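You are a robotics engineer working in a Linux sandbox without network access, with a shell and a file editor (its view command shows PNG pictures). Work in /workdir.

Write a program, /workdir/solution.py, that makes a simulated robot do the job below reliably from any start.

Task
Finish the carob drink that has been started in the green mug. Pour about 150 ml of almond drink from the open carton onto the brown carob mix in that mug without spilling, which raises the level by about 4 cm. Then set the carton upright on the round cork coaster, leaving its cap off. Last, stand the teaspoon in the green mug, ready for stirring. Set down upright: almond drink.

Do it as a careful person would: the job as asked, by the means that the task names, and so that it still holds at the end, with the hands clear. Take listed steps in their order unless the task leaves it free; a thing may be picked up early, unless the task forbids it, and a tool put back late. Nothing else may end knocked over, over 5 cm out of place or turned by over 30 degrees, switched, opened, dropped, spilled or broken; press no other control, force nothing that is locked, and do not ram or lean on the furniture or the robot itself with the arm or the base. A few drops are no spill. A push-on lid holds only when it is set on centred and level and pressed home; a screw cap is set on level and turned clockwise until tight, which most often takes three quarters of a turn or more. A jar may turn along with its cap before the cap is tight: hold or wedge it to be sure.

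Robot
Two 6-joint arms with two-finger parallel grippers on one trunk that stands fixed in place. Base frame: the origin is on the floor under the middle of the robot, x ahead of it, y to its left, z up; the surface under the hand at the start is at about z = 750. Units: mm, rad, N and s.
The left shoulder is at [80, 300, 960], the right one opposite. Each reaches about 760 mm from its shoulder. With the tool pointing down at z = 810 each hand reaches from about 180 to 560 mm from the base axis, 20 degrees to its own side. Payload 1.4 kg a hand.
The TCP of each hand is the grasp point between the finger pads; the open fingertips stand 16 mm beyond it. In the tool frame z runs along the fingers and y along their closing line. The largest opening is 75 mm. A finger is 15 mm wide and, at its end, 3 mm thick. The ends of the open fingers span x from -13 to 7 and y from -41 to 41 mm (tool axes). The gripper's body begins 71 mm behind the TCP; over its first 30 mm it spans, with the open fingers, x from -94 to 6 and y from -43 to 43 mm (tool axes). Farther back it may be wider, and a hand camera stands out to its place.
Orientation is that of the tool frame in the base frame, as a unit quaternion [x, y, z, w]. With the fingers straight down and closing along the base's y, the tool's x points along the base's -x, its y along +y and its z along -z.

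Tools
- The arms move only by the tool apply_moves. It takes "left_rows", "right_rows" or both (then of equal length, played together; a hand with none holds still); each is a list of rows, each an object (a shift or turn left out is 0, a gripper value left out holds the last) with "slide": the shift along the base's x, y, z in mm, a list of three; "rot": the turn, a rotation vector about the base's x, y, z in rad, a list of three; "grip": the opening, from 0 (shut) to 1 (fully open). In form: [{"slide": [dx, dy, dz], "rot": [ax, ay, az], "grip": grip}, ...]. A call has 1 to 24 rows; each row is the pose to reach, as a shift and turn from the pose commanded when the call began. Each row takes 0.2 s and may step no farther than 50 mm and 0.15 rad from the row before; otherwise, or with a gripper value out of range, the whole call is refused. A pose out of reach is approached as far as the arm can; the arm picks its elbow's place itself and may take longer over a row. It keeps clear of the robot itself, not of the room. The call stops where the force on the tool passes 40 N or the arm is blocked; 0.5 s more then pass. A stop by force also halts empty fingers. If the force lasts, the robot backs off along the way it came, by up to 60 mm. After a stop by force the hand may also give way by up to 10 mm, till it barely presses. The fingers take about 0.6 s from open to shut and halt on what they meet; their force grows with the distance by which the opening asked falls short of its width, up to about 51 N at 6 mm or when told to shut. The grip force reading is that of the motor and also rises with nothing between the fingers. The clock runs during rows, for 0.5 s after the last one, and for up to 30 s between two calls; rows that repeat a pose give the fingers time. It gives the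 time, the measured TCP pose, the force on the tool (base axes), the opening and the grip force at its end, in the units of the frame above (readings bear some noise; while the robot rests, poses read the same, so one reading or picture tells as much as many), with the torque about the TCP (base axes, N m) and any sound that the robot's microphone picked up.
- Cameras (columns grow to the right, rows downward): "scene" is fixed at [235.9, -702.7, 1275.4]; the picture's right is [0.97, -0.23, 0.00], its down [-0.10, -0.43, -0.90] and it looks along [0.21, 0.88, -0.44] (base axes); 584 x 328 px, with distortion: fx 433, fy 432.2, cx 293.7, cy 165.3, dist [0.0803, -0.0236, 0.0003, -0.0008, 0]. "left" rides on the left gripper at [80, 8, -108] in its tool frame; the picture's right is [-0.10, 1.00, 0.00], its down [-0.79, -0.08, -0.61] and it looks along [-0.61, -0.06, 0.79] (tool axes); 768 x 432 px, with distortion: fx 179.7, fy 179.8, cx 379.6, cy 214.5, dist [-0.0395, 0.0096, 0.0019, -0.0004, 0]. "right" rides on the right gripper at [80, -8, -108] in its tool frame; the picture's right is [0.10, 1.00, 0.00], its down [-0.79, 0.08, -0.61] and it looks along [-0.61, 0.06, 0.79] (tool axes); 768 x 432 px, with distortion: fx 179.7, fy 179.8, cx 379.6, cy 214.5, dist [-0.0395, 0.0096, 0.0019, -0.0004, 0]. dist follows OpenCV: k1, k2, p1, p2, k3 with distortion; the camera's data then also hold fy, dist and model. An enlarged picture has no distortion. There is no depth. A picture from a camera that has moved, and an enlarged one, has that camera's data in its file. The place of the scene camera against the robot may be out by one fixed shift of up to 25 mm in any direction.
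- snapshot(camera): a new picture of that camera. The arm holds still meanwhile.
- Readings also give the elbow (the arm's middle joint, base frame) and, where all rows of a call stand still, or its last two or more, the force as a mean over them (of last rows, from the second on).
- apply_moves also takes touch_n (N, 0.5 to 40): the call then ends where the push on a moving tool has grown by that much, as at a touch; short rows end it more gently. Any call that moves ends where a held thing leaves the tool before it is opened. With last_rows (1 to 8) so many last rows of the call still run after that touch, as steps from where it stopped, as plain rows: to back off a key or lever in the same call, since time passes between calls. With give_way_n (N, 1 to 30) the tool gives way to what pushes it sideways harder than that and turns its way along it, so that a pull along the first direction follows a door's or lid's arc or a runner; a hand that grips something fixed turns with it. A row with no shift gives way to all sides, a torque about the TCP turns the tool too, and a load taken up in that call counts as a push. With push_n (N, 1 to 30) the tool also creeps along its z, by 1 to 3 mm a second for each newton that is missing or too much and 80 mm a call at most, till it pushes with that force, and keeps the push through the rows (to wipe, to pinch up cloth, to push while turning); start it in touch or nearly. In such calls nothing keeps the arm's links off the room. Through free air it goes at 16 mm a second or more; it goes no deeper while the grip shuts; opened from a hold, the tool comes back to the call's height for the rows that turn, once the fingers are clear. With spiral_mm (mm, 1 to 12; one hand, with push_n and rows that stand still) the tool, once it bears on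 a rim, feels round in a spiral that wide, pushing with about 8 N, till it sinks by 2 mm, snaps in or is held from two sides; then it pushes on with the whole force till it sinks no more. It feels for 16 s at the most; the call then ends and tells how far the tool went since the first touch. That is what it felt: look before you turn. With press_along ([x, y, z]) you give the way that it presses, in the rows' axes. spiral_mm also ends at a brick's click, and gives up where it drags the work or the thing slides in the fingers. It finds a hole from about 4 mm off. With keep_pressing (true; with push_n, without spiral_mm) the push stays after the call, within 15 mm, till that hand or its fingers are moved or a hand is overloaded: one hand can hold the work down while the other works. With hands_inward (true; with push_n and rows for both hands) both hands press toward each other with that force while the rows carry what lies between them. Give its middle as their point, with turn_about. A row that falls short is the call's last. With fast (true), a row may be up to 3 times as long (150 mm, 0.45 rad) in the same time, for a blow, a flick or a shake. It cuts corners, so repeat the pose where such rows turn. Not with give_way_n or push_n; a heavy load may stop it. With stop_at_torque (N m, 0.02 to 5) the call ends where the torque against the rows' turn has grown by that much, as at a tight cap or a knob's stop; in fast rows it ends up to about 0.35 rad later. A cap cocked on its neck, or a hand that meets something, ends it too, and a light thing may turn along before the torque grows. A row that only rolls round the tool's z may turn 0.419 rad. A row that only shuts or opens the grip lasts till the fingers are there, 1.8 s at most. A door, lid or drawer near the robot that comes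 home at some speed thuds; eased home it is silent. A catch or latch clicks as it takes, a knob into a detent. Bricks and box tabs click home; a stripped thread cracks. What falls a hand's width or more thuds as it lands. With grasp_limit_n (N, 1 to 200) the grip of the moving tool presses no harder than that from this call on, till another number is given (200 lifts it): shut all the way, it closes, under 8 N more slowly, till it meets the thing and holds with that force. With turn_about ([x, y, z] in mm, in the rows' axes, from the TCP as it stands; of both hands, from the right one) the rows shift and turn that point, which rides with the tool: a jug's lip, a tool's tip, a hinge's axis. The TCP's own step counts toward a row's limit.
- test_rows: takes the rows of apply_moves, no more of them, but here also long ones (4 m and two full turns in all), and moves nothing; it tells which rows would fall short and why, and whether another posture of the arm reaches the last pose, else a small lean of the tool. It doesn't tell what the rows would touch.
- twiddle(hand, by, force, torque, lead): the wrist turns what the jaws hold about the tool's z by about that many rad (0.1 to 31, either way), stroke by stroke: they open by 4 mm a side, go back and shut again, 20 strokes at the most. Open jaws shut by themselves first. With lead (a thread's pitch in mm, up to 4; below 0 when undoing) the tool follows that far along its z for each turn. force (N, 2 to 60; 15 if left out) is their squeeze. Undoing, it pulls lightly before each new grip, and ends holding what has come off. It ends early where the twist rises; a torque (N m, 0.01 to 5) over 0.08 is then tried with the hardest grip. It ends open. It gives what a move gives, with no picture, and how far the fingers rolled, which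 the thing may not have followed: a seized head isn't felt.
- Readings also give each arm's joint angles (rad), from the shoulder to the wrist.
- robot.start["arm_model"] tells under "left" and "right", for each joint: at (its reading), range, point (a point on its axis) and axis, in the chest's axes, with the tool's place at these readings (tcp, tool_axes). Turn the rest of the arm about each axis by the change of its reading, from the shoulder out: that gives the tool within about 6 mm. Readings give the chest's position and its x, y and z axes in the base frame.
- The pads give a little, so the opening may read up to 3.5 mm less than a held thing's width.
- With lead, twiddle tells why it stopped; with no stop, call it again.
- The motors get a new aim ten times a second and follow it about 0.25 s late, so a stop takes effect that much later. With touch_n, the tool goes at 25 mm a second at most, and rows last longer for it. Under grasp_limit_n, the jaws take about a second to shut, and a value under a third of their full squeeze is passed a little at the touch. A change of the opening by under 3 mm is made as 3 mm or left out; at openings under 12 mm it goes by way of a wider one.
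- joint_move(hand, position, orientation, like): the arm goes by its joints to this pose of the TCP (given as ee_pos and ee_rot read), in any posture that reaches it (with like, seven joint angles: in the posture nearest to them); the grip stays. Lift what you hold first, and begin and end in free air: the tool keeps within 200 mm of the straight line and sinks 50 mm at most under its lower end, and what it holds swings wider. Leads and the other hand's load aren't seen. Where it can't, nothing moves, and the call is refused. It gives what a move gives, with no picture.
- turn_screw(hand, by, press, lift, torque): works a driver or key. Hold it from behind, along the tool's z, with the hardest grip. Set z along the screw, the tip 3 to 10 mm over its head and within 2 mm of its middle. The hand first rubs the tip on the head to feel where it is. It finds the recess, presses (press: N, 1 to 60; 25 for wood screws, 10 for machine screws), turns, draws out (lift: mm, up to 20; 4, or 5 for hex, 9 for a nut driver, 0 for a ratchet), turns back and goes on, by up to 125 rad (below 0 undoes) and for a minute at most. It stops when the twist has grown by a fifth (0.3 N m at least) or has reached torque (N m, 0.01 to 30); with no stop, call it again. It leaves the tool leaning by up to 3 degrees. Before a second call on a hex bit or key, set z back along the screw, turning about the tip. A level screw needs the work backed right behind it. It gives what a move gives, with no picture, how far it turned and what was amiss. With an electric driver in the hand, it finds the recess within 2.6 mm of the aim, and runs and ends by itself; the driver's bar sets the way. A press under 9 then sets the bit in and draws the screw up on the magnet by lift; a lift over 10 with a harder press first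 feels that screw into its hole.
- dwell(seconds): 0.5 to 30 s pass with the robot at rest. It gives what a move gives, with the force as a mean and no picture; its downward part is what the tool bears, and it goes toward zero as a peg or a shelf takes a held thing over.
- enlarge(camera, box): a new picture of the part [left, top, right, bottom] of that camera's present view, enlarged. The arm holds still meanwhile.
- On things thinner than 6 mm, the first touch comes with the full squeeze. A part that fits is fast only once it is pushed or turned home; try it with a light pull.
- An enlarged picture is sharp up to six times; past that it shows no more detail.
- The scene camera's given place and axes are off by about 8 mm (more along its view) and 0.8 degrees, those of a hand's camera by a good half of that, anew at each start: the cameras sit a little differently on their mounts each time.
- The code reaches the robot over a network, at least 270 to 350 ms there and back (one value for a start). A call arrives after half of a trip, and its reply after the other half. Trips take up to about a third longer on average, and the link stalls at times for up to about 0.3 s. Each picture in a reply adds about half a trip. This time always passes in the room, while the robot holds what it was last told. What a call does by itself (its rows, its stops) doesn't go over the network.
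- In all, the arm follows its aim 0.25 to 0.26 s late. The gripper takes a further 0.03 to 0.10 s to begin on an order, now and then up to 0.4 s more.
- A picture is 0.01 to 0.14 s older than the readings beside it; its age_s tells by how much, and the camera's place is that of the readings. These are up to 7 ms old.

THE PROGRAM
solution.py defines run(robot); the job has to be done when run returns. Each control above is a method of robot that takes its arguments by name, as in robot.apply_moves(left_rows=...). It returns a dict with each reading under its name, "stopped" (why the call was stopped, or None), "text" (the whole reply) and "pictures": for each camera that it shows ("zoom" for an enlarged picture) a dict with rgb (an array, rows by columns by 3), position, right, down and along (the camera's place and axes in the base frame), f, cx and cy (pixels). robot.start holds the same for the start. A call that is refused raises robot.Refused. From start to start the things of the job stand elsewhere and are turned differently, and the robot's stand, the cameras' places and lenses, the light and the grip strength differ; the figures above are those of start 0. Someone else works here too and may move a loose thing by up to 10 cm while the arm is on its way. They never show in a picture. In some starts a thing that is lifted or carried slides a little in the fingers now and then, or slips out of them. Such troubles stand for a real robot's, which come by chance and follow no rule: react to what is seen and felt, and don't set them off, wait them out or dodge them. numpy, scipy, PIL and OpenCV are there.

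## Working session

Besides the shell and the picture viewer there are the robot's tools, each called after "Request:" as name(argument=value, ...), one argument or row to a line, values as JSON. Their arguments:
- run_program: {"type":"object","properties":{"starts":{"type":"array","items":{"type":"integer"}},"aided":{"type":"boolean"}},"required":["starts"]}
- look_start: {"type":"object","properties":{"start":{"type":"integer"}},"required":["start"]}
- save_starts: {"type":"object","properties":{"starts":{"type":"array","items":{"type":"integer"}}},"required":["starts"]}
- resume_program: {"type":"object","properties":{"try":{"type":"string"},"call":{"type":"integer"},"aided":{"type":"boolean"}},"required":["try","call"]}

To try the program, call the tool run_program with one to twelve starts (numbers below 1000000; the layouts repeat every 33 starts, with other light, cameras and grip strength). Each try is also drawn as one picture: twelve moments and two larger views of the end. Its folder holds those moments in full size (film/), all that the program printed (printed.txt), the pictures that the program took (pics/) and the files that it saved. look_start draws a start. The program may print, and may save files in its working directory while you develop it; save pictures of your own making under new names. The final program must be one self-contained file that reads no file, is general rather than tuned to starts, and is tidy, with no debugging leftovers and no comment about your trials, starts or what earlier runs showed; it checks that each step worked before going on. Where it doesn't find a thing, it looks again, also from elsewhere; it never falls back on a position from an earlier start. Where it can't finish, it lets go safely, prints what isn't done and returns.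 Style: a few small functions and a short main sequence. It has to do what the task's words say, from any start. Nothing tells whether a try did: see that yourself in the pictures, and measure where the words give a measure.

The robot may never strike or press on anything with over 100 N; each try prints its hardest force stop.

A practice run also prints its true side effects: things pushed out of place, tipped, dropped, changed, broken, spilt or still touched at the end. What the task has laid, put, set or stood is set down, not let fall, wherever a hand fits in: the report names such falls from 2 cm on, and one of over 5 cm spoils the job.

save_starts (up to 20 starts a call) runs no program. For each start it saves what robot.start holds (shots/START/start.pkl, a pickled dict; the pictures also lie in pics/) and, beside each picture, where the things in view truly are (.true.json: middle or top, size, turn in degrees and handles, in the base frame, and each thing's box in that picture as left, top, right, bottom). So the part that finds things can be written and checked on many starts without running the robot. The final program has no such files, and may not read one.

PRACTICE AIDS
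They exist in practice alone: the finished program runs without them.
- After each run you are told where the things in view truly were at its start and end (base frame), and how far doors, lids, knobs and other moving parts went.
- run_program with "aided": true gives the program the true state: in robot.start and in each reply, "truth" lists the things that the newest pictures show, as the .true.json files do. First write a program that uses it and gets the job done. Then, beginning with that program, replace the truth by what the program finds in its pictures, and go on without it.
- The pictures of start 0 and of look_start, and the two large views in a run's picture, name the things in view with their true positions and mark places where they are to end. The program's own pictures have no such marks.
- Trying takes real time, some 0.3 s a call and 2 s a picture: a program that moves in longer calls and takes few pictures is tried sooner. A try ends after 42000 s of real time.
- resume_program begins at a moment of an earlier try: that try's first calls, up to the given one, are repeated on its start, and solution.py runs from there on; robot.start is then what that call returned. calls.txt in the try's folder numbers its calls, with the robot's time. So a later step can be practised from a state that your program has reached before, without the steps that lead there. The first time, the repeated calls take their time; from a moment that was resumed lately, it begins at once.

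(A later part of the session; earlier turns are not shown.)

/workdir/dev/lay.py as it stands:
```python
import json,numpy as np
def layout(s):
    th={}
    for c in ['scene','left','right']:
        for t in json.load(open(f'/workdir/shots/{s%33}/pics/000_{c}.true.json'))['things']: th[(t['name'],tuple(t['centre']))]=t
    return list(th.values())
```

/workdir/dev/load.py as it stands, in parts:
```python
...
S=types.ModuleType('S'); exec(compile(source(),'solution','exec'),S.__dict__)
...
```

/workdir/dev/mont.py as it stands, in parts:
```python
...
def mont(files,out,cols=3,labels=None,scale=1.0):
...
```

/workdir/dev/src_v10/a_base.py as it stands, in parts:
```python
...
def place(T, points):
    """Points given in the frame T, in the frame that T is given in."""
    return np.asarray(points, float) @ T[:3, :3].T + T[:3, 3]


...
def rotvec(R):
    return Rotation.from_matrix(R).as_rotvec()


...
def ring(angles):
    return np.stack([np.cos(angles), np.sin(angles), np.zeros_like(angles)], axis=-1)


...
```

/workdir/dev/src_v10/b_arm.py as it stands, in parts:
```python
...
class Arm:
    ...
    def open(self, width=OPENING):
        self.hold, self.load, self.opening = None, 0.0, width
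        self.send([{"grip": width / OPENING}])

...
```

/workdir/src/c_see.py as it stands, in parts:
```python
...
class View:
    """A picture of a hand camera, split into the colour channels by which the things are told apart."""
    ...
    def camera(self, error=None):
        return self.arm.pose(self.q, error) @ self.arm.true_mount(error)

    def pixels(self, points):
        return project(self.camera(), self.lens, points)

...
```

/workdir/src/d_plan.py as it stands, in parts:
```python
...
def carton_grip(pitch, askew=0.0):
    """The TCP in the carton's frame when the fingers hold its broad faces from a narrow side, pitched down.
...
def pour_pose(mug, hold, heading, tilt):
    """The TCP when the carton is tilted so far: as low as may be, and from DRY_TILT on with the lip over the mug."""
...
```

```bash
cd /workdir; cat src/e_steps.py
```

```text
# ---------------------------------------------------------------- moving about and looking

def free_route(arm, scene, q):
    """The postures by which an arm gets to q, lifted over the things where they are in the way; or None."""
    start, lift, other = arm.joints(), np.array([0, -0.35, 0, 0, 0, 0]), scene.other(arm).bulk()

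    def clearance(postures):
        return min(min(scene.room(balls), gap(balls, other)) for balls in map(arm.bulk, postures))

    needed = min(clearance([start, q]) - 8, 40)
    for route in ([q], [q + lift, q], [start + lift, q + lift, q], [start + lift, PARKED[arm.name], q + lift, q]):
        if clearance(np.vstack([np.linspace(A, B, 12) for A, B in zip([start] + route, route)])) > needed:
            return route
    return None


def travel(arm, scene, q):
    route = free_route(arm, scene, q)
    if route is None:
        raise Trouble(f"the {arm.name} arm finds no free way")
    arm.swing(*route)


def park(arm, scene):
    travel(arm, scene, np.array(PARKED[arm.name]))


def survey(scene):
    """Looks at the table with both hands from several postures, to find the things and the arms' own errors."""
    views = []
    for arm in scene.arms:
        T = arm.pose()
        if T[2, 3] < 940:
            raised = pose([T[0, 3] - 10, T[1, 3], 1070], pointing(bearing(arm.shoulder, T[:2, 3]), 1.0))
            arm.move(above(T, 940 - T[2, 3]), raised)
    scene.left.swing(PARKED["left"])
    for arm in (scene.right, scene.left):
        fingers = []
        for q in LOOKOUTS[arm.name]:
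            arm.swing(q)
            views.append(arm.look(WORK_AREA))
            if q in LOOKOUTS[arm.name][::3]:
                fingers.append(arm.look(box=[290, 160, 470, 260]))
        arm.tips = find_fingertips(fingers)
        arm.swing(PARKED[arm.name])
    scene.spots = calibrate(scene.arms, views)


def sight(arm, name, centre, reach, floor=TABLE):
    """Looks for a thing round a centre from where the arm is; gives its spot and the view, or None."""
    if name == "spoon":
        view = arm.look(around(centre, reach + 60))
        spot = spot_spoon(view, centre, reach)
    else:
        view = arm.look(around(centre, reach + 30, THINGS[name][1]))
        spot, _ = spot_thing(view, name, centre, reach + 70, floor) or (None, None)
    return None if spot is None else (spot, view)


def look_from(arm, scene, *where):
    """Takes a camera to the first of the viewpoints that it can get to; False if there is none."""
    for q in itertools.islice(viewpoints(arm, scene, *where), 25):
        if route := free_route(arm, scene, q):
            arm.swing(*route)
            return True
    return False


def go_and_sight(arm, scene, name, centre, aside, reach=110):
    """Like sight, from a place on the arm's own side of the centre, or turned aside from that."""
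    target = np.r_[centre[:2], THINGS[name][1] if name in THINGS else TABLE]
    if look_from(arm, scene, target, bearing(target, arm.shoulder) + aside, 270, (55, 48, 62, 40, 33)):
        return sight(arm, name, target, reach, scene.floor(name))
    return None


def search(arm, scene, name):
    """Looks for a thing where it was last, then all round and from other sides; gives its spot and the view, or None.

    Other things can pass for the spoon in a single view, so that has to show in the same place from a second side.
    """
    last = scene.spots.get(name, USUAL_SPOTS[name])[:2]
    for aside, shift in itertools.product((0, 0.8, -0.8), SEARCH_SHIFTS):
        found = first = go_and_sight(arm, scene, name, last + shift[:2], aside)
        if first and name == "spoon":
            found = go_and_sight(arm, scene, name, first[0], 0.5 - aside)
        if found and apart(found[0], first[0]) < 25:
            scene.spots[name] = found[0]
            if name == "mug":
                scene.handle = handle_offset(found[1], found[0])
            return found
    return None


def find(arm, scene, name):
    found = search(arm, scene, name)
    if found is None:
        raise Trouble(f"the {name} was not found")
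    return found


# ---------------------------------------------------------------- the carton

def look_at_print(arm):
    """A picture of the held carton's near face, up to the fingers."""
    return arm.look(place(arm.pose(), [[0, -60, 0], [0, 60, 0], [120, -40, -30], [120, 45, -30]]))


def correct_hold(scene):
    """Looks how the carton sits in the fingers and corrects the hold; False after a long slide.

    An upright carton whose print has gone out of sight has slid all the way down to the table.
    """
    arm, first, frame = scene.left, scene.first_hold, scene.left.held_pose()
    hold = slid_hold(scene.first_view, look_at_print(arm), first)
    if hold is None:
        if frame[2, 2] > np.cos(25 * DEG):
            arm.hold = np.linalg.inv(above(frame, TABLE - frame[2, 3])) @ arm.pose()
        return False
    arm.hold = hold
    return np.linalg.norm((hold - first)[:3, 3]) < 20 and hold[:3, 2] @ first[:3, 2] > np.cos(12 * DEG)


def check_carton(scene):
    if not correct_hold(scene):
        raise Trouble("the carton has slid in the fingers")


def grasp_carton(scene, frame, grip):
    """Comes down over the carton that was seen at frame and grips it; False if it turns out not to be there."""
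    arm = scene.left
    travel(arm, scene, arm.solve(above(hover(frame @ grip), 25)))
    arm.move(hover(frame @ grip))
    frame = carton_nearby(arm.look(place(frame, lattice([-60, 45], [-50, 50], [150, 205]))), frame)
    if frame is None:
        return False
    T = frame @ grip
    arm.move(above(hover(T), -10))
    arm.move(above(T, 10), step=20)
    if np.linalg.norm(arm.pose()[:3, 3] - above(T, 10)[:3, 3]) < 15:
        arm.move(T)
        if arm.shut(frame, CARTON[1] - 7, CARTON[1] + 4, CARTON_SQUEEZE):
            arm.load_point = place(np.linalg.inv(arm.hold), CARTON_MIDDLE)
            scene.first_view, scene.first_hold = look_at_print(arm), arm.hold
            del scene.spots["carton"]
            return True
    leave_carton(scene)
    return False


def leave_carton(scene):
    """Opens the left hand and draws it up and away from the standing carton."""
    arm = scene.left
    if arm.hold is not None:
        scene.spots["carton"] = spot_of(arm.held_pose())
    arm.open()
    arm.move(above(hover(arm.pose()), 20), step=25)


def lift_carton(scene):
    """Raises the carton to be carried. It is first lifted too firmly and then let sag, which shows its weight."""
    arm = scene.left
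    frame, firm, slack = standing(*spot_of(arm.held_pose())), 1.05 * scene.weight, 0.8 * scene.weight
    way = arm.line(carried(arm, above(frame, 22), scene.weight), step=5, angle=0.05)
    arm.play([arm.joints()] * 3 + way + way[-1:], [firm / 3, firm * 2 / 3] + [firm] * (1 + len(way)) + [slack])
    arm.move(carried(arm, above(frame, CARRY_HEIGHT), arm.load), step=10, angle=0.06)
    scene.weight = max(arm.load, HEAVIEST / 2)


def take_carton(scene):
    """Lifts the carton in a grip fit for pouring; where it offers none, it is first turned where it stands."""
    arm = scene.left
    park(scene.right, scene)
    for _ in range(8):
        spot, _ = find(arm, scene, "carton")
        options = list(pouring_grips(scene, spot))
        if not options:
            frame, grip, further = best(turning_grips(scene, spot), "grip the carton")
            if grasp_carton(scene, frame, grip):
                arm.move(arm.held_pose() @ standing(0, 0, further, 0) @ arm.hold, step=10, angle=0.06)
                leave_carton(scene)
        elif grasp_carton(scene, *best(options, "grip the carton")):
            return lift_carton(scene)
    raise Trouble("the carton could not be gripped")


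def carry(scene, frame):
    """Carries the carton upright and low over the table to a frame, round the mug where that is in the way."""
    arm, start, mug = scene.left, upright(scene.left.held_pose()), scene.spots["mug"]
    halfway = between(start, frame, 1)
    halfway = halfway[len(halfway) // 2]
    away = ring(bearing(mug, halfway[:2, 3]))
    for route in (*([pose(detour * away) @ halfway] for detour in (0, 30, 60, 100)), [above(start, 100), above(frame, 100)]):
        frames = [F for A, B in zip([start] + route, route + [frame]) for F in between(A, B, 20, 0.08)]
        cartons = np.vstack([place(F, CARTON_POINTS) for F in frames])
        clear = len(route) > 1 or scene.room(np.c_[cartons, np.zeros(len(cartons))], ["table"]) > 8
        if clear and scene.ease(arm, [F @ arm.hold for F in frames], arm.load) > 0.02:
            return arm.move(*(carried(arm, F, arm.load) for F in frames), angle=0.125)
    raise Trouble("the carton finds no free way")


def set_down(scene, frame):
    """Lowers the carton to a frame, lets the surface take its weight and lets go."""
    arm = scene.left
    T = frame @ arm.hold
    way = arm.line(above(T, min(arm.pose()[2, 3] - T[2, 3], 10)), T, step=8, angle=0.06)
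    arm.play(way + way[-1:] * 5, np.linspace(arm.load, 0, 6))
    leave_carton(scene)


def watch_mug(arm, scene):
    """A view of the mug and the room over it, by which its spot is corrected; None if the mug is no longer there."""
    mug = scene.spots["mug"]
    view = arm.look(np.vstack([around(mug, 52, MUG_TOP), np.r_[mug[:2], MUG_TOP + 90]]))
    seen = refine(view, "mug", mug)
    if seen is None:
        return None
    scene.spots["mug"] = seen[0]
    return view


def tip(scene, heading, end):
    """Changes the carton's tilt to end, briskly where it is so great that the drink may run."""
    arm, poses, axis = scene.left, [], scene.left.held_pose()[:3, 2]
    tilt = np.arctan2(axis @ ring(heading - POUR_SIDE), axis[2])
    while tilt != end or not poses:
        pace = (6.5 if tilt > DRY_TILT else 4.5) * DEG
        tilt = np.clip(end, tilt - pace, tilt + pace)
        T = pour_pose(scene.spots["mug"], arm.hold, heading, tilt)
        poses.append(carried(arm, T @ np.linalg.inv(arm.hold), arm.load) if tilt == 0 else T)
    arm.move(*poses, angle=0.125)


def run_stream(scene, heading):
    """Tips the carton until a full stream runs, and keeps that up until the level is about to reach its goal.

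    A thin stream breaks up into stray drops, so the steps are brisk until it is full, and never go back.
    While splashes hide the level it is taken to rise as under a full stream.
    """
    arm, tilt, width = scene.left, DRY_TILT, 0.0
    level = last_seen = scene.level
    tip(scene, heading, tilt)
    check_carton(scene)
    for _ in range(60):
        passed = LOOK_TIME
        most = max((scene.goal - level + 4.5 * (THIN_STREAM - width)) / YIELD, scene.wet_tilt - 7 * DEG - tilt)
        step = min(np.interp(width, [1.5, 3.65], [4.5, 0]) * DEG, most)
        if step > 0.5 * DEG:
            tilt, passed = tilt + step, LOOK_TIME + STEP_TIME
            if tilt > LAST_TILT:
                return
            arm.move(pour_pose(scene.spots["mug"], arm.hold, heading, tilt))
        view = watch_mug(scene.right, scene)
        if view is None:
            return
        width = max(stream_width(view, scene.spots["mug"]), THIN_STREAM if width else 0.0)
        rate = min(FLOW * width ** 2, 1.2 * FULL_FLOW)
        seen = drink_level(view, scene.spots["mug"], last_seen - 3, level + rate * passed + 10)
        level, last_seen = seen or level + FULL_FLOW * passed, seen or last_seen
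        if scene.goal - level < max(rate * AFTERFLOW, SHORTFALL):
            scene.wet_tilt = tilt
            return


def pour_once(scene, heading):
    """Brings the carton beside the mug, lets the drink run if the mug is still there, and rights the carton."""
    arm = scene.left
    carry(scene, pour_pose(scene.spots["mug"], arm.hold, heading, 0) @ np.linalg.inv(arm.hold))
    check_carton(scene)
    if watch_mug(scene.right, scene):
        try:
            run_stream(scene, heading)
        finally:
            if arm.hold is not None:
                tip(scene, heading, 0)


def get_ready_to_pour(scene):
    """Chooses the way to tip the carton and puts the right camera where it looks into the mug; gives the heading."""
    left, mug = scene.left, scene.spots["mug"]
    heading, = best(pour_headings(scene), "tip the carton over the mug")
    poses = [pour_pose(mug, left.hold, heading, tilt) for tilt in np.linspace(0, LAST_TILT, 6)]
    postures = [left.solve(T) for T in between(left.pose(), poses[0], 80, 0.4) + poses]
    swept = np.vstack([left.bulk(left.aim(q, load)) for q in postures if q is not None for load in (0, left.load)])
    if not look_from(scene.right, scene, np.r_[mug[:2], MUG_TOP - 20], heading - POUR_SIDE, 370, (55, 53, 57), swept):
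        raise Trouble("the right camera finds no place to look into the mug from")
    return heading


def read_level(scene):
    """Reads the resting level in the mug, and at the first time sets its goal; False if it is not seen."""
    view = watch_mug(scene.right, scene)
    level = view and drink_level(view, scene.spots["mug"], *((scene.level - 8, 80) if scene.goal else (10, 48)))
    if level:
        scene.level, scene.goal = level, scene.goal or level + RISE
    return bool(level)


def pour_drink(scene):
    """Pours until the level in the mug has risen by RISE."""
    take_carton(scene)
    for _ in range(6):
        heading = get_ready_to_pour(scene)
        check_carton(scene)
        if read_level(scene) and scene.level < scene.goal - SHORTFALL:
            pour_once(scene, heading)
        if not read_level(scene):
            find(scene.right, scene, "mug")
        elif scene.level >= scene.goal - SHORTFALL:
            return
    raise Trouble("the level in the mug did not come right")


def coaster_near(view, spot):
    """The coaster's spot and edges if enough of its rim shows round the given spot, under the carton; else None."""
    return refine(view, "coaster", spot * [1, 1, 0], share=0.25)


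def hover_over_coaster(scene, aside):
    """Carries the carton over the coaster, whose spot the right camera then corrects; goes back if it is not there."""
    left, right = scene.arms
    coaster, waiting = scene.spots["coaster"], upright(left.held_pose())
    frame, = best(coaster_frames(scene), "reach the coaster")
    postures = np.linspace(left.joints(), left.solve(above(frame @ left.hold, CARRY_HEIGHT)), 5)
    bulks = [left.bulk(left.aim(q, left.load)) for q in postures]
    if not look_from(right, scene, np.r_[coaster[:2], TABLE], bearing(coaster, right.shoulder) + aside, 380,
                     (48, 42, 54, 36, 30), np.vstack(bulks), bulks[-1]):
        return False
    check_carton(scene)
    carry(scene, above(frame, CARRY_HEIGHT))
    check_carton(scene)
    seen = coaster_near(right.look(around(coaster, 80)), coaster)
    if seen:
        scene.spots["coaster"] = seen[0]
    else:
        carry(scene, waiting)
    return bool(seen)


def set_carton_on_coaster(scene):
    """Sets the carton on the coaster and looks that it stands there."""
    left, right = scene.arms
    if left.hold is None:
        search(left, scene, "coaster")
        take_carton(scene)
    if not ("coaster" in scene.spots and hover_over_coaster(scene, 0)):
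        find(right, scene, "coaster")
        if not any(hover_over_coaster(scene, aside) for aside in (0, 0.7, -0.7)):
            raise Trouble("the coaster was not seen under the carton")
    coaster = scene.spots["coaster"]
    set_down(scene, standing(*coaster[:2], spot_of(left.held_pose())[2], COASTER_TOP))
    first = right.look(around(coaster, 80))
    park(right, scene)
    carton, second = find(left, scene, "carton")
    if apart(carton, coaster) > 22 or not (coaster_near(first, coaster) or coaster_near(second, coaster)):
        raise Trouble("the carton did not come to stand on the coaster")


# ---------------------------------------------------------------- the spoon

def touch_down(arm, T):
    """Lowers the fingertips to T and on in small steps, until they press or stall twice; friction alone can stall once."""
    arm.move(above(T, 14), step=20)
    heights, free = [np.inf, arm.pose()[2, 3]], arm.read("force")[2]
    for _ in range(10):
        arm.move(above(T, heights[-1] - T[2, 3] - 5))
        heights.append(arm.pose()[2, 3])
        if heights[-2 if arm.read("force")[2] > free + 7 else -3] - heights[-1] < 2.5:
            return
    raise Trouble("the fingertips did not meet the table")


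def grasp_spoon(scene, frame, grip):
    """Picks up the spoon that was seen at frame; False if it turns out not to be there.

    The hand follows a last look, but turns only a little from the grip that was found to be free.
    """
    arm, expected = scene.right, spot_of(frame)
    travel(arm, scene, arm.solve(over_spoon(frame @ grip)))
    spot, _ = sight(arm, "spoon", expected, 30) or (None, None)
    if spot is None or apart(spot, expected) > 20 or abs(turned := wrap(spot[2] - expected[2])) > 0.35:
        return False
    T = standing(*spot) @ grip
    T[:3, :3] = turn("z", np.clip(turned, -0.1, 0.1) - turned) @ T[:3, :3]
    touch_down(arm, T)
    frame = above(standing(*spot), (arm.pose() - T)[2, 3])
    gripped = arm.shut(frame, 0.8, 13 if grip[0, 3] < SPOON_NECK else 40, SPOON_SQUEEZE)
    if not gripped:
        arm.open(SPOON_OPENING)
    arm.move(above(arm.pose(), 35), step=15)
    return gripped


def lay_spoon(scene, frame):
    """Carries the spoon to a frame, low where nothing is in the way, lays it on the table and draws the hand up."""
    arm = scene.right
    T = frame @ arm.hold
    if free_route(arm, scene, arm.solve(above(T, 35))) is None:
        arm.move(over_spoon(arm.taken_at @ arm.hold))
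    travel(arm, scene, arm.solve(above(T, 35)))
    touch_down(arm, T)
    arm.open(SPOON_OPENING)
    arm.move(over_spoon(T), step=25)
    scene.spots["spoon"] = spot_of(frame)


def take_spoon(scene):
    """Lifts the spoon in a grip fit to stand it up; False if it is not seen on the table.

    Where it offers no such grip, it is first laid another way round.
    """
    arm = scene.right
    find(arm, scene, "mug")
    arm.open(SPOON_OPENING)
    for _ in range(4):
        spot, view = search(arm, scene, "spoon") or (None, None)
        if spot is None:
            return False
        options = list(standing_grips(scene, spot))
        if not options:
            frame, grip, lay = best(relaying_grips(scene, spot, bare_table(view, spot)), "grip the spoon")
            if grasp_spoon(scene, frame, grip):
                lay_spoon(scene, lay)
            else:
                arm.move(over_spoon(frame @ grip))
        else:
            frame, grip = best(options, "grip the spoon")
            gripped = grasp_spoon(scene, frame, grip)
            arm.move(over_spoon(frame @ grip))
            if gripped:
                return True
    raise Trouble("the spoon could not be gripped")


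def aim_spoon(scene, aside):
    """Brings the spoon's tip over the mug, watched by the left camera.

    Gives the TCP's pose with the spoon standing, and a view of the mug still empty; None if the mug is not seen there.
    """
    left, right = scene.arms
    mug, _ = find(left, scene, "mug")
    heading, = best(spoon_headings(scene), "bring the spoon over the mug")
    T = spoon_in_mug(mug, heading) @ right.hold
    swept = np.vstack([right.body(q) for q in np.linspace(right.joints(), right.solve(above(T, 115)), 5)])
    if not look_from(left, scene, np.r_[mug[:2], MUG_TOP + 20], heading + np.pi / 2 + aside, 330, (30, 38, 46), swept):
        return None
    travel(right, scene, right.solve(above(T, 165)))
    empty = left.look(around(mug, 80, MUG_TOP + 100))
    right.move(above(T, 115))
    view = left.look(around(mug, 80, MUG_TOP + 100))
    if refine(view, "mug", mug) is None:
        right.move(above(T, 165))
        return None
    bowl = newcomer(empty, view, mug)
    if len(bowl) < 40:
        raise Trouble("the spoon is not seen over the mug")
    miss = bowl[np.argsort(bowl[:, 2])[:15]].mean(0) - place(right.held_pose(), SPOON_TIP)
    if np.linalg.norm(miss) > 28:
        raise Trouble("the spoon has slid in the fingers")
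    return pose(-miss * [1, 1, 0.5]) @ T, empty


def spoon_is_in_mug(scene):
    """Looks at the mug from three sides for the spoon's handle."""
    sightings = [go_and_sight(scene.right, scene, "mug", scene.spots["mug"], aside, 45) for aside in (0.7, -0.7, 0)]
    return handle_on_rim([found for found in sightings if found])


def stand_spoon(scene):
    """Stands the spoon in the mug, bowl down, and looks that it is there."""
    left, right = scene.arms
    park(left, scene)
    if not take_spoon(scene):
        if not spoon_is_in_mug(scene):
            raise Trouble("the spoon was not found")
        print("The spoon is in the mug already; it may have fallen in.")
        return park(right, scene)
    aimed = aim_spoon(scene, 0) or aim_spoon(scene, -0.4) or aim_spoon(scene, 0.4)
    if aimed is None:
        raise Trouble("the mug was not seen under the spoon")
    T, empty = aimed
    right.move(above(T, 100), above(T, 15), step=15)
    right.move(T)
    right.open(35)
    right.move(backed_off(T), above(backed_off(T), 80), step=20)
    park(right, scene)
    if len(newcomer(empty, left.look(box=empty.box), scene.spots["mug"])) < 40:
        raise Trouble("the spoon is not seen in the mug")
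    park(left, scene)
```

```bash
cd /workdir; cat src/f_main.py; cat dev/mkpv.py; cat dev/pourviews.py; cat dev/load.py; cat dev/fpics.py
```

```text
# ---------------------------------------------------------------- the job

def put_carton_back(scene):
    """Sets the held carton down where it is, or where it was taken if it would come to stand on the coaster's edge."""
    arm = scene.left
    if route := free_route(scene.right, scene, np.array(PARKED["right"])):
        scene.right.swing(*route)
    correct_hold(scene)
    frame = standing(*spot_of(arm.held_pose()))
    if apart(frame[:2, 3], scene.spots.get("coaster", (0, 0))) < 105:
        frame = arm.taken_at
        lift_carton(scene)
        carry(scene, above(frame, CARRY_HEIGHT))
    set_down(scene, frame)


def let_go(scene):
    """Puts down what the hands hold, opens them and takes them out of the way."""
    left, right = scene.arms
    if left.hold is not None:
        put_carton_back(scene)
    scene.spots.setdefault("carton", np.r_[left.pose()[:2, 3], 0])
    if left.pose()[2, 3] < TABLE + CARTON[2] + 25:
        leave_carton(scene)
    park(left, scene)
    if right.hold is None:
        right.open(SPOON_OPENING)
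    right.move(above(right.pose(), max(TABLE + (120 if right.hold is None else 240) - right.pose()[2, 3], 0)), step=25)
    if right.hold is not None:
        travel(right, scene, right.solve(over_spoon(right.taken_at @ right.hold)))
        lay_spoon(scene, right.taken_at)
    park(right, scene)


def succeeds(robot, scene, action):
    try:
        action(scene)
    except (Trouble, robot.Refused) as trouble:
        print(f"{action.__name__}: {trouble}")
        return False
    return True


def attempt(robot, scene, step, tries=10):
    """Does a step, starting it afresh with empty hands after a trouble; tells whether it got done."""
    for _ in range(tries):
        if succeeds(robot, scene, step):
            return True
        if not any(succeeds(robot, scene, let_go) for _ in range(3)):
            break
    return False


STEPS = {"finding the things": survey, "pouring the almond drink": pour_drink,
         "setting the carton on the coaster": set_carton_on_coaster, "standing the spoon in the mug": stand_spoon}


def run(robot):
    scene = Scene(robot)
    for done, step in enumerate(STEPS.values()):
        if not attempt(robot, scene, step):
            print("Not done:", ", ".join(list(STEPS)[done:]))
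            return
    print(f"Done: the level has risen by {scene.level - scene.goal + RISE:.0f} mm, the carton is on the coaster "
          "and the spoon stands in the mug.")
# calibrated pour views of unaided runs -> /tmp/pv_RUN.pkl
from recal import *
from pourviews import runs
from multiprocessing import Pool
def one(run):
    n=run.split('start')[1]
    if not os.path.exists(f'/workdir/shots/{n}/start.pkl'): return
    F=files(run,0,260); J={i:json.load(open(f[:-3]+'json')) for i,f in F.items()}; P={i:np.array(j['position']) for i,j in J.items()}
    ids=sorted(F); looks=[];tips=[]
    for i in ids:
        if abs(J[i]['f']-767)<12 and abs(J[i]['cx']-382)<60 and looks and np.linalg.norm(P[i]-P[looks[-1]])<3: tips.append(i)
        elif looks and np.linalg.norm(P[i]-P[looks[-1]])<25: looks[-1]=i
        else: looks.append(i)
        if len(tips)==4: break
    sc,view=rebuild(run,((looks[:4],tips[:2]),(looks[4:8],tips[2:])))
    hi={i:p for i,p in P.items() if p[2]>1020 and i>tips[-1]}; same=max(([k for k in hi if np.linalg.norm(hi[k]-hi[i])<6] for i in hi),key=len)
    lefts=[i for i in ids if same[0]<i<same[-1] and i not in same]; dry=lefts[1]
    view(sc.left,dry); tool=sc.left.pose(); out=[]
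    for i in same:
        if i>dry:
            v=view(sc.right,i); out.append((i,v.lens,v.camera()))
    v=view(sc.right,same[1]); mug=S.refine(v,'mug',S.spot_thing(v,'mug',sc.spots['mug'],160)[0])[0]
    pickle.dump(dict(tool=tool,mug=mug,views=out,white=sc.right.white),open(f'/tmp/pv_{n}.pkl','wb'))
    return run,len(looks),len(tips),dry,len(out),mug.round()
def safe(run):
    try: return one(run)
    except Exception as e: return run,repr(e)
if __name__=='__main__':
    for r in Pool(2).imap(safe,runs(*sys.argv[1:])): print(r)
from load import *
from fpics import *
def pour_pictures(run):
    F=files(run,34,260); pos={i:np.array(json.load(open(f[:-3]+'json'))['position']) for i,f in F.items()}
    pos={i:p for i,p in pos.items() if p[2]>1020}
    same=max(([k for k in pos if np.linalg.norm(pos[k]-pos[i])<6] for i in pos),key=len)
    G=files(run,0,10); white=fview(S,G[min(G)]).arm.white; mug=truth_spots(layout(int(run.split('start')[1])))['mug']
    V={i:fview(S,F[i],white) for i in same}; v=V[same[0]]
    m=next((r[0] for v in V.values() if (r:=S.spot_thing(v,'mug',mug,160))),None)
    if m is None:
        g=v.channels['green']; r=next(S.matches(*v.from_above('green',845,mug,160,3),S.mug_shape,S.THINGS['mug'][3])); print('fallback',r,v.arm.white); m=np.r_[mug[:2]+r[1],0]
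        r=S.refine(v,'mug',m,share=0.1,reach=14); m=r[0] if r else m
    return V,m
def crop(v,m,size,r=95,z=830):
    c=v.pixels(np.r_[m[:2],z]); r=int(v.lens['f']*r/np.linalg.norm(v.camera()[:3,3]-np.r_[m[:2],z]))
    return cv2.resize(cv2.getRectSubPix(v.lens['rgb'][...,::-1].copy(),(2*r,2*r),tuple(map(float,c))),(size,size),interpolation=cv2.INTER_AREA)
def runs(*pre): return [os.path.basename(d) for p in pre for d in sorted(glob.glob(f'/workdir/runs/{p}_start*'))]
if __name__=='__main__':
    ims=[];names=[]
    for run in runs(*sys.argv[1:]):
        print(run,end=' ',flush=True); V,m=pour_pictures(run); ids=list(V); W={i:S.stream_width(V[i],m) for i in ids}; wet=[i for i in ids if W[i]>2.2] or ids[-3:]
        ims+=[crop(V[wet[0]],m,190,90,850),crop(V[ids[-1]],m,190,105,800)]; names+=[f'{run[-3:]}/{wet[0]}','']
    mont(ims,'/workdir/dev/m.png',8,names,1.0)
import glob,pickle,sys,types,numpy as np
sys.path.insert(0,'/workdir/dev')
def source(extra=''): return ''.join(open(f).read() for f in sorted(glob.glob('/workdir/src/[a-y]_*.py')))+extra
S=types.ModuleType('S'); exec(compile(source(),'solution','exec'),S.__dict__)
from lay import layout
def truth_spots(truth):
    d={t['name']:t for t in truth}; o={}
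    if 'mug' in d:
        t=d['mug']; a=np.radians(t['yaw']); o['mug']=np.array([t['centre'][0]-18.5*np.cos(a),t['centre'][1]-18.5*np.sin(a),0])
    if 'coaster' in d: o['coaster']=np.array(d['coaster']['centre'][:2]+[0.])
    if 'almond drink carton' in d: t=d['almond drink carton']; o['carton']=np.array(t['centre'][:2]+[np.radians(t['yaw'])])
    if 'teaspoon' in d: t=d['teaspoon']; o['spoon']=np.array(t['centre'][:2]+[np.radians(t['yaw'])])
    return o
def old_views(run):
    s=int(run.split('start')[1]); log=pickle.load(open(run+'/log.pkl','rb'))
    st=pickle.load(open(f'/workdir/shots/{s%33}/start.pkl','rb')); rb=types.SimpleNamespace(start=st)
    arms={h:S.Arm(rb,h) for h in S.SIDE}; V=[]; tr={}
    for e in log:
        a=arms[e['cam']]; a.readings.update(e['r']); v=S.View(a,e['pic']); v.tag=e['tag']; V.append(v)
        for t in e['truth'] or []: tr[t['name']]=t
    return arms,V,truth_spots(tr.values())
def arms_from(state,start):
    st=pickle.load(open(state,'rb')); arms={}
    for n in S.SIDE:
        a=S.Arm.__new__(S.Arm); a.name,a.side,a.readings,a.tips,a.load,a.load_point=n,S.SIDE[n],dict(start),None,0,np.zeros(3); a.__dict__.update(st['arms'][n]); arms[n]=a
    return arms,st['stands']
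def replay(run,state):
    log=pickle.load(open(run+'/log.pkl','rb')); arms,stands=arms_from(state,log[0][2]); V={}; clock=0
    for i,(n,kw,r) in enumerate(log):
        clock=r.get('clock',clock)
        for a in arms.values(): a.readings.update({k:v for k,v in r.items() if k!='pictures'})
        if n=='enlarge' and kw['camera'] in arms:
            v=V[i]=S.View(arms[kw['camera']],r['pictures']['zoom']); v.clock=clock; v.truth=r.get('truth'); v.joints={h:a.joints() for h,a in arms.items()}
    return arms,stands,V
def plot(series,path='/workdir/dev/m.png',size=(500,1200)):
    import cv2
    im=np.full(size+(3,),255,np.uint8); X=np.concatenate([s[0] for s in series]); Y=np.concatenate([s[1] for s in series]); x0,x1,y0,y1=X.min(),X.max(),np.nanmin(Y),np.nanmax(Y)
    f=lambda x,y:np.c_[40+(x-x0)/(x1-x0)*(size[1]-60),size[0]-25-(y-y0)/(y1-y0)*(size[0]-40)].astype(np.int32)
    for x in np.linspace(x0,x1,11): p=f(np.array([x]),np.array([y0]))[0]; cv2.line(im,(p[0],0),tuple(p),(220,220,220)); cv2.putText(im,f'{x:.3g}',(p[0]-10,size[0]-8),0,0.4,(0,0,0))
    for y in np.linspace(y0,y1,6): p=f(np.array([x0]),np.array([y]))[0]; cv2.line(im,(size[1],p[1]),tuple(p),(220,220,220)); cv2.putText(im,f'{y:.3g}',(0,p[1]),0,0.4,(0,0,0))
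    for k,(x,y) in enumerate(series):
        c=cv2.applyColorMap(np.uint8([[255*k/max(len(series)-1,1)]]),cv2.COLORMAP_JET)[0,0]*0.8; ok=~np.isnan(y); cv2.polylines(im,[f(x[ok],y[ok])],False,c.tolist(),1,cv2.LINE_AA)
    if path: cv2.imwrite(path,im)
    return im
def world(s):
    st=pickle.load(open(f'/workdir/shots/{s%33}/start.pkl','rb')); rb=types.SimpleNamespace(start=st,Refused=Exception)
    sc=S.Scene(rb); sc.spots=truth_spots(layout(s))
    return sc
def views(run,lo=0,hi=10**9):
    import glob
    run=glob.glob(f'/workdir/runs/{run}*')[0]; log=pickle.load(open(run+'/log.pkl','rb')); states,marks,base=pickle.load(open(run+'/states.pkl','rb'))
    st=pickle.loads(states[max(states)]) if states else marks[max(marks)]; read=dict(log[0][2]); V={}; P={}; truth={}
    for i,(n,kw,r) in enumerate(log,base):
        read.update({k:v for k,v in r.items() if k!='pictures'})
        for t in r.get('truth') or []: truth[t['name']]=t
        if not lo<=i<=hi or i not in marks: continue
        arms={}
        for h in S.SIDE:
            a=S.Arm.__new__(S.Arm); a.opening=S.OPENING; a.__dict__.update(st['arms'][h]); a.readings=dict(read); a.__dict__.update({k:v for k,v in marks[i]['arms'][h].items() if v is not None or k!='white'}); arms[h]=a
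        P[i]=types.SimpleNamespace(name=n,kw=kw,r=r,arms=arms,spots=marks[i]['spots'],truth=dict(truth),true=truth_spots(truth.values()))
        if n=='enlarge' and kw['camera'] in arms: V[i]=S.View(arms[kw['camera']],r['pictures']['zoom']); V[i].p=P[i]
    return V,P
import sys,glob,cv2,json,types,os,numpy as np
sys.path.insert(0,'/workdir/dev')
from mont import mont
def files(run,lo,hi):
    d=glob.glob(f'/workdir/runs/{run}*')[0]
    return {i:f'{d}/pics/{i:03d}_zoom.png' for i in range(lo,hi+1) if os.path.exists(f'{d}/pics/{i:03d}_zoom.png')}
def fview(S,path,white=None):
    j=json.load(open(path.replace('.png','.json'))); j['rgb']=cv2.imread(path)[...,::-1]
    arm=types.SimpleNamespace(white=white,joints=lambda:None); v=S.View(arm,j); cam=S.picture_pose(j); v.camera=lambda error=None:cam
    return v
if __name__=='__main__':
    F={}
    for part in sys.argv[2].split(','):
        a,*b=part.split('-'); F.update(files(sys.argv[1],int(a),int(b[0] if b else a)))
    mont([cv2.imread(f) for f in F.values()],'/workdir/dev/m.png',int(sys.argv[3]),list(F),float(sys.argv[4]))
```

```bash
cd /workdir/dev; cat mont.py; cat > pv.py <<'EOF'
from load import *
from mont import mont
import cv2
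DEG=S.DEG
def data(n):
    d=pickle.load(open(f'/tmp/pv_{n}.pkl','rb')); out=[]
    for i,lens,cam in d['views']:
        arm=types.SimpleNamespace(white=d['white'],joints=lambda:None); v=S.View(arm,lens); v.camera=(lambda c:lambda error=None:c)(cam); v.no=i; out.append(v)
    # hold & heading
    best=None
    for p in S.POUR_PITCHES:
        hold=S.carton_grip(p); C=d['tool']@np.linalg.inv(hold); ax=C[:3,2]
        heading=np.arctan2(ax[1],ax[0])+S.POUR_SIDE
        for h in np.round(heading/(5*DEG))*5*DEG+np.array([-10,-5,0,5,10])*DEG:
            T=S.pour_pose(d['mug'],hold,h,S.DRY_TILT); e=np.linalg.norm((T-d['tool'])[:3,3])+200*np.linalg.norm(S.rotvec(T[:3,:3]@d['tool'][:3,:3].T))
            if best is None or e<best[0]: best=(e,p,h,hold)
    return d,out,best
def draw(v,C,col,im):
    top=S.place(C,[[-45,-29,191],[45,-29,191],[45,29,191],[-45,29,191]]); cv2.polylines(im,[np.int32(v.pixels(top)*16)],True,col,1,cv2.LINE_AA,4)
    sp=S.place(C,S.ring(np.arange(0,360,15)*DEG)*S.SPOUT_RADIUS+S.SPOUT_TOP*S.UP); cv2.polylines(im,[np.int32(v.pixels(sp)*16)],True,col,1,cv2.LINE_AA,4)
ALL=[391,392,400,401,402,403,404,405,407,408,409,410,411,413,414,415,416,418,419]
if __name__=='__main__':
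    ims=[];names=[]
    for n in map(int,sys.argv[1].split(',')):
        d,V,(e,p,h,hold)=data(n); print(n,round(e,1),round(p/DEG),round(h/DEG),len(V),V[0].lens['rgb'].shape)
        for k in map(int,sys.argv[2].split(',')):
            v=V[k]; C=S.pour_pose(d['mug'],hold,h,S.DRY_TILT+(k+1)*4.5*DEG)@np.linalg.inv(hold); im=v.lens['rgb'][...,::-1].copy(); draw(v,C,(0,0,255),im)
            ims.append(cv2.resize(im,(300,int(300*im.shape[0]/im.shape[1])),interpolation=cv2.INTER_AREA)); names.append(f'{n}/{50.5+4.5*k}')
    mont(ims,'/workdir/dev/m.png',int(sys.argv[3]),names,1.0)
EOF
python3 pv.py 418,410,411 1,2,3,4,5,6 6
```

```text
import cv2,numpy as np,sys
def mont(files,out,cols=3,labels=None,scale=1.0):
    ims=[cv2.imread(f) if isinstance(f,str) else f.copy() for f in files]
    ims=[cv2.resize(i,None,fx=scale,fy=scale,interpolation=cv2.INTER_AREA if scale<1 else cv2.INTER_CUBIC) if scale!=1 else i for i in ims]
    h=max(i.shape[0] for i in ims); w=max(i.shape[1] for i in ims)
    rows=(len(ims)+cols-1)//cols
    M=np.zeros((rows*h,cols*w,3),np.uint8)
    for k,i in enumerate(ims):
        if labels: cv2.putText(i,str(labels[k]),(4,16),0,0.55,(0,255,255),2)
        M[k//cols*h:k//cols*h+i.shape[0],k%cols*w:k%cols*w+i.shape[1]]=i
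    cv2.imwrite(out,M)
if __name__=='__main__':
    out=sys.argv[1]; cols=int(sys.argv[2]); sc=float(sys.argv[3]); fs=sys.argv[4:]
    mont(fs,out,cols,[f.split('/')[-1][:-4] for f in fs],sc)
418 5.6 18 -45 27 (435, 768, 3)
410 7.2 18 -30 19 (435, 768, 3)
411 7.7 18 -30 18 (435, 768, 3)
```

View /workdir/dev/m.png

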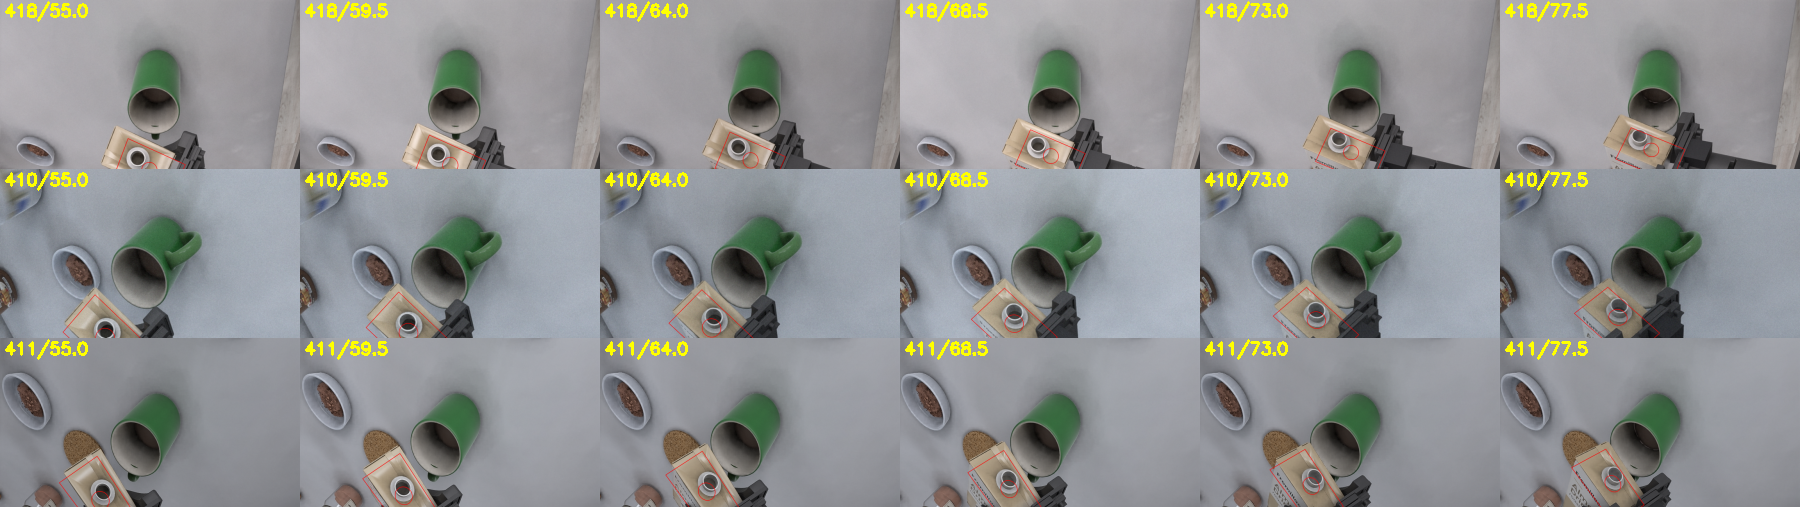

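```bash
cd /workdir/dev; cat > t1.py <<'EOF'
from pv import *
ims=[];names=[]
for n,k in ((418,2),(418,6),(410,2),(411,2),(400,2),(405,2)):
    d,V,(e,p,h,hold)=data(n); v=V[k]; C=S.pour_pose(d['mug'],hold,h,S.DRY_TILT+(k+1)*4.5*DEG)@np.linalg.inv(hold); im=v.lens['rgb'][...,::-1].copy(); draw(v,C,(0,0,255),im)
    print(n,v.lens['f'],v.camera()[:3,3].round(),d['mug'].round(),np.linalg.norm(v.camera()[:3,3]-S.place(C,[0,0,203])).round(),S.place(C,[0,0,203]).round())
    ims.append(im); names.append(f'{n}/{50.5+4.5*k}')
mont(ims,'/workdir/dev/m.png',2,names,1.0)
EOF
python3 t1.py
```

```text
418 505.8 [ 296. -200. 1120.] [392. -13.  -0.] 294.0 [399.   1. 931.]
418 505.8 [ 296. -200. 1120.] [392. -13.  -0.] 309.0 [397.  -2. 906.]
410 631.8 [ 449. -180. 1135.] [569.   5.  -0.] 311.0 [572.  20. 931.]
411 559.3 [ 431. -176. 1127.] [479.  37.  -0.] 305.0 [482.  52. 931.]
400 566.2 [ 356. -214. 1131.] [408.   5.  -0.] 312.0 [411.  20. 931.]
405 528.7 [ 511. -222. 1118.] [561. -11.  -0.] 298.0 [564.   4. 931.]
```

View /workdir/dev/m.png

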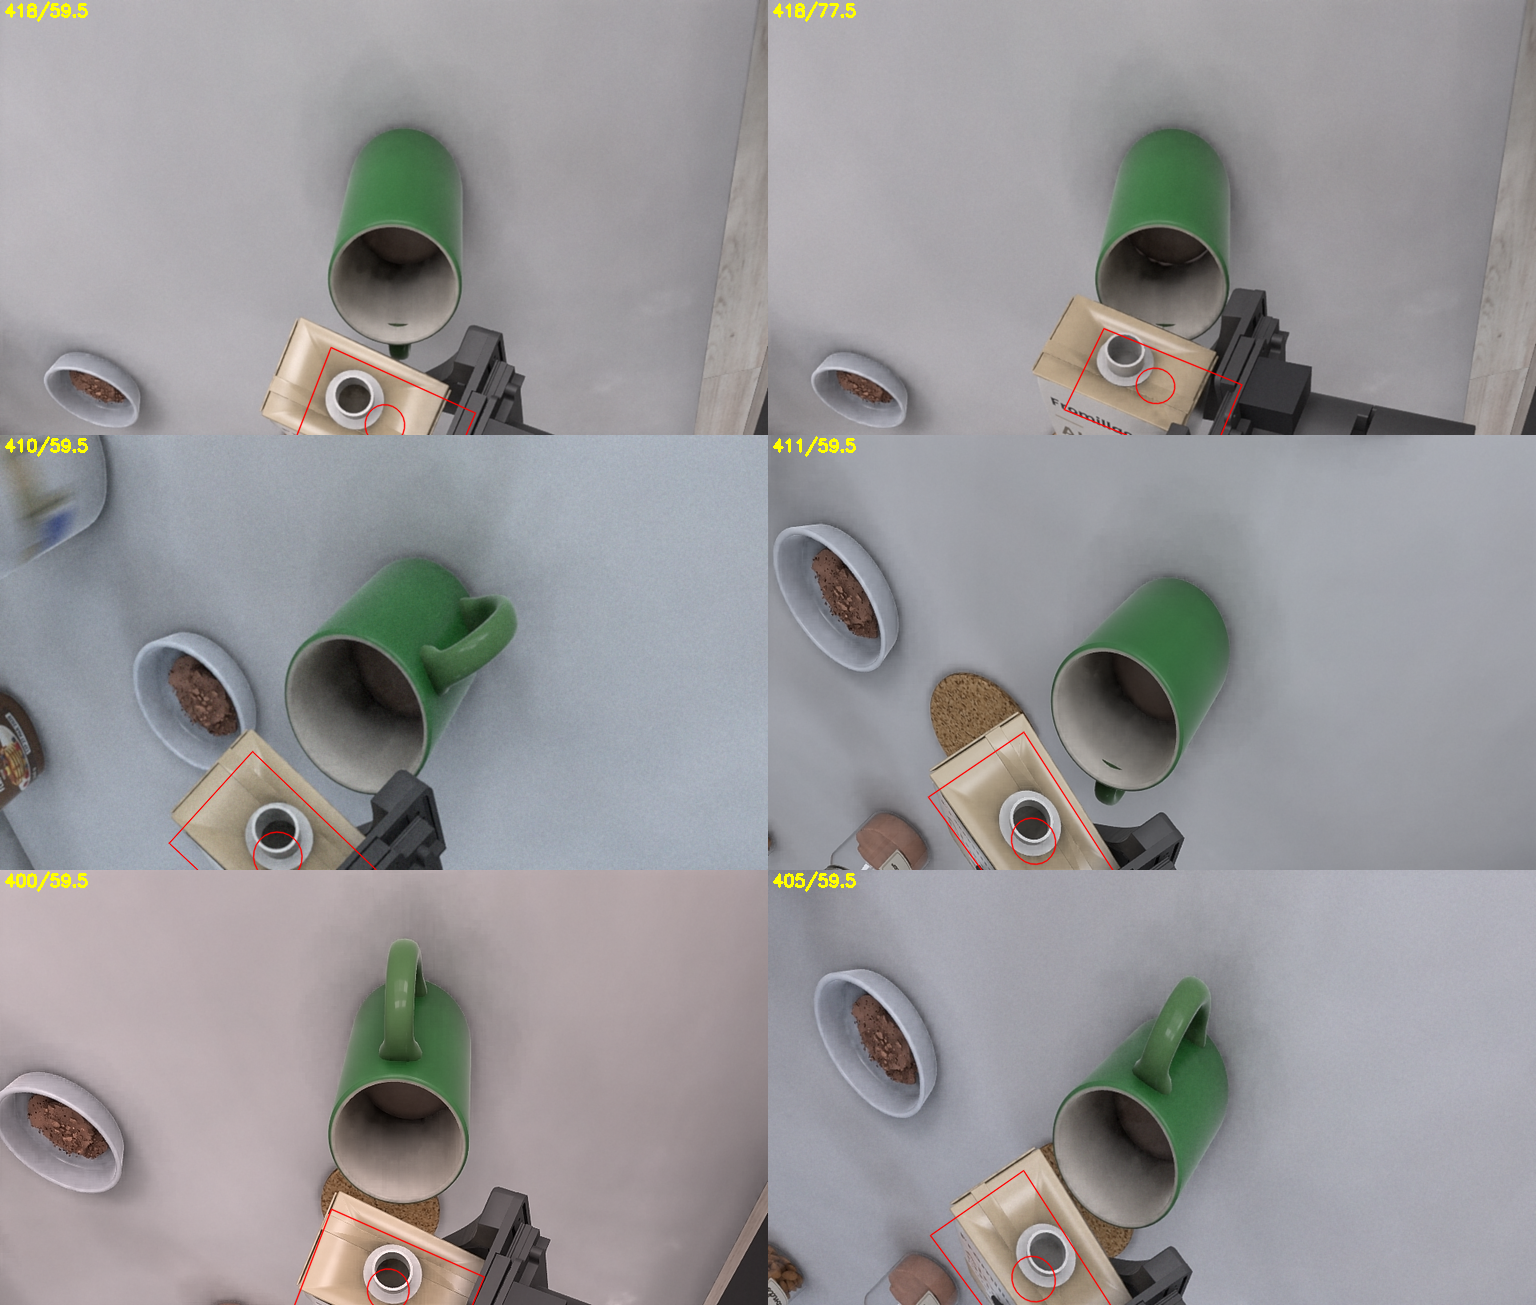

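```bash
cd /workdir; ls -la runs/*/log.pkl 2>/dev/null | awk '{print $5/1e6, $9}' | tail -50; cat dev/harness.py dev/mk.sh; nproc
```

```text
38.9726 runs/013_start4/log.pkl
5.04944 runs/015_start11/log.pkl
29.8723 runs/016_start50/log.pkl
31.9304 runs/016_start67/log.pkl
1.23381 runs/032_start67/log.pkl
0.004525 runs/034_start107/log.pkl
16.1842 runs/036_start107/log.pkl
1.30406 runs/037_start107/log.pkl
9.14951 runs/038_start107/log.pkl
22.396 runs/039_start107/log.pkl
13.2961 runs/040_start107/log.pkl
14.1641 runs/041_start107/log.pkl
25.3247 runs/043_start129/log.pkl
12.1192 runs/050_start380/log.pkl
16.1568 runs/053_start389/log.pkl
27.2952 runs/054_start389/log.pkl
20.2092 runs/055_start389/log.pkl

import pickle, os, traceback
np.set_printoptions(precision=0, suppress=True, linewidth=200)
NAMES = {'carton': 'almond drink carton', 'mug': 'mug', 'coaster': 'coaster', 'spoon': 'teaspoon'}
REC = None
def say(*a, key=False):
    line = ' '.join([f'[{REC.n()}]'] + [str(x) for x in a]); REC.lines.append(line)
    if key: print(line[:260])
class Rec:
    def __init__(s, robot, base=0):
        s._r = robot; s.start = robot.start; s.Refused = robot.Refused; s.log = [('start', {}, robot.start)]; s.truth = {}; s._t(robot.start); s.base = base; s.lines = []; s.states = {}; s.scene = None; s.marks = {}
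    def n(s): return s.base + len(s.log) - 1
    def _t(s, r):
        for t in r.get('truth') or []: s.truth[t['name']] = t
    def __getattr__(s, n):
        def f(**kw):
            if s.scene: s.marks[s.n() + 1] = snapshot_state(s.scene)
            r = getattr(s._r, n)(**kw); s.log.append((n, kw, r)); s._t(r)
            if r.get('stopped'): say('!! stopped', r['stopped'][:75], key=s.base == 0)
            for k in r:
                if 'reach' in k or 'short' in k or 'sound' in k or 'hear' in k: say('!!', k, r[k], key=True)
            return r
        return f
    def save(s):
        open('trace.txt', 'w').write('\n'.join(s.lines) + '\n'); pickle.dump((s.states, s.marks, s.base), open('states.pkl', 'wb'))
        if type(s._r).__name__ != 'Replay': pickle.dump(s.log, open('log.pkl', 'wb'))
def true_spot(name):
    t = REC.truth.get(NAMES[name])
    if t is None: return None
    a = np.radians(t['yaw']); c = np.array(t['centre'][:2])
    return np.r_[c - (18.5 * np.array([np.cos(a), np.sin(a)]) if name == 'mug' else 0), a]
def versus(name, spot):
    t = true_spot(name)
    if t is None or spot is None: return ''
    return f'err {(spot - t)[:2]}' + (f' {np.degrees(wrap(spot[2] - t[2], np.pi if name == "carton" else 2 * np.pi)):.0f}deg' if name in ('carton', 'spoon') else '')
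def held(arm, name):
    t = REC.truth.get(NAMES[name])
    if arm.hold is None: return ''
    E = arm.held_pose(); o = f'tilt {np.degrees(np.arccos(E[2, 2])):.1f} load {arm.load:.1f} w {arm.read("grip_width"):.1f}'
    if t is None: return o
    d = t['centre'] - place(E, [0, 0, 101.5 if name == 'carton' else 7])
    return o + f' | true-est own {d @ E[:3, :3]} tilt {t["tilt"]}'
def snapshot_state(scene):
    return dict(spots=dict(scene.spots), rest={k: v for k, v in scene.__dict__.items() if k not in ('left', 'right', 'arms', 'spots', 'first_view')}, arms={a.name: {k: v for k, v in a.__dict__.items() if k not in ('robot', 'readings') and not isinstance(v, View)} for a in scene.arms})
def traced(name, after=None, key=False, state=False):
    f = globals()[name]
    def g(*a, **k):
        if state: say('>', name, f't={REC.log[-1][2].get("clock", "")}')
        try: r = f(*a, **k)
        except Trouble as e: say(name, 'raised', e); raise
        if after: say(name, after(r, *a, **k), key=key)
        return r
    g.__name__ = name; globals()[name] = g
    for k, v in STEPS.items():
        if v is f: STEPS[k] = g
exec(open('/workdir/dev/traces.py').read())
_Scene = Scene
class Scene(_Scene):
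    def __init__(s, robot):
        _Scene.__init__(s, robot); REC.scene = s
_run = run
def run(robot):
    global REC
    REC = Rec(robot)
    try:
        if robot.start['clock'] > 1 and open('/workdir/dev/resume.txt').read().startswith('-'):
            number, call, code = open('/workdir/dev/resume.txt').read().split(None, 2); REC.base = int(call)
            REC.start = pickle.load(open(f'/workdir/shots/{number[1:]}/start.pkl', 'rb')); scene = Scene(REC)
            for a in scene.arms: a.readings = dict(robot.start)
            exec(code, globals(), dict(scene=scene, robot=REC))
        elif robot.start['clock'] > 1:
            name, call, *code = open('/workdir/dev/resume.txt').read().split(None, 2); REC.base = int(call)
            states, marks, _ = pickle.load(open(f'/workdir/runs/{name}/states.pkl', 'rb')); st = marks[int(call) + 1]
            if states:
                old = pickle.loads(states[max(k for k in states if k <= int(call))]); old['spots'] = st['spots']
                for n in SIDE: old['arms'][n].update(st['arms'][n])
                st = old
            scene = _Scene.__new__(Scene); scene.__dict__.update({'weight': USUAL_WEIGHT, 'wet_tilt': 0.0, 'handle': np.zeros(2), **st['rest']}); scene.spots = st['spots']; scene.arms = []
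            for n in SIDE:
                a = Arm.__new__(Arm); a.opening = OPENING; a.narrowest = 0.8; a.__dict__.update(st['arms'][n]); a.robot, a.readings = REC, dict(robot.start); scene.arms.append(a)
            scene.left, scene.right = scene.arms; REC.scene = scene
            exec(code[0], globals(), dict(scene=scene, robot=REC))
        else: _run(REC)
    except Exception: print(traceback.format_exc()[-400:])
    finally: REC.save()
#!/bin/bash
cd /workdir; cat src/[a-y]_*.py dev/harness.py > solution.py; python3 -m py_compile solution.py && echo built
2
```

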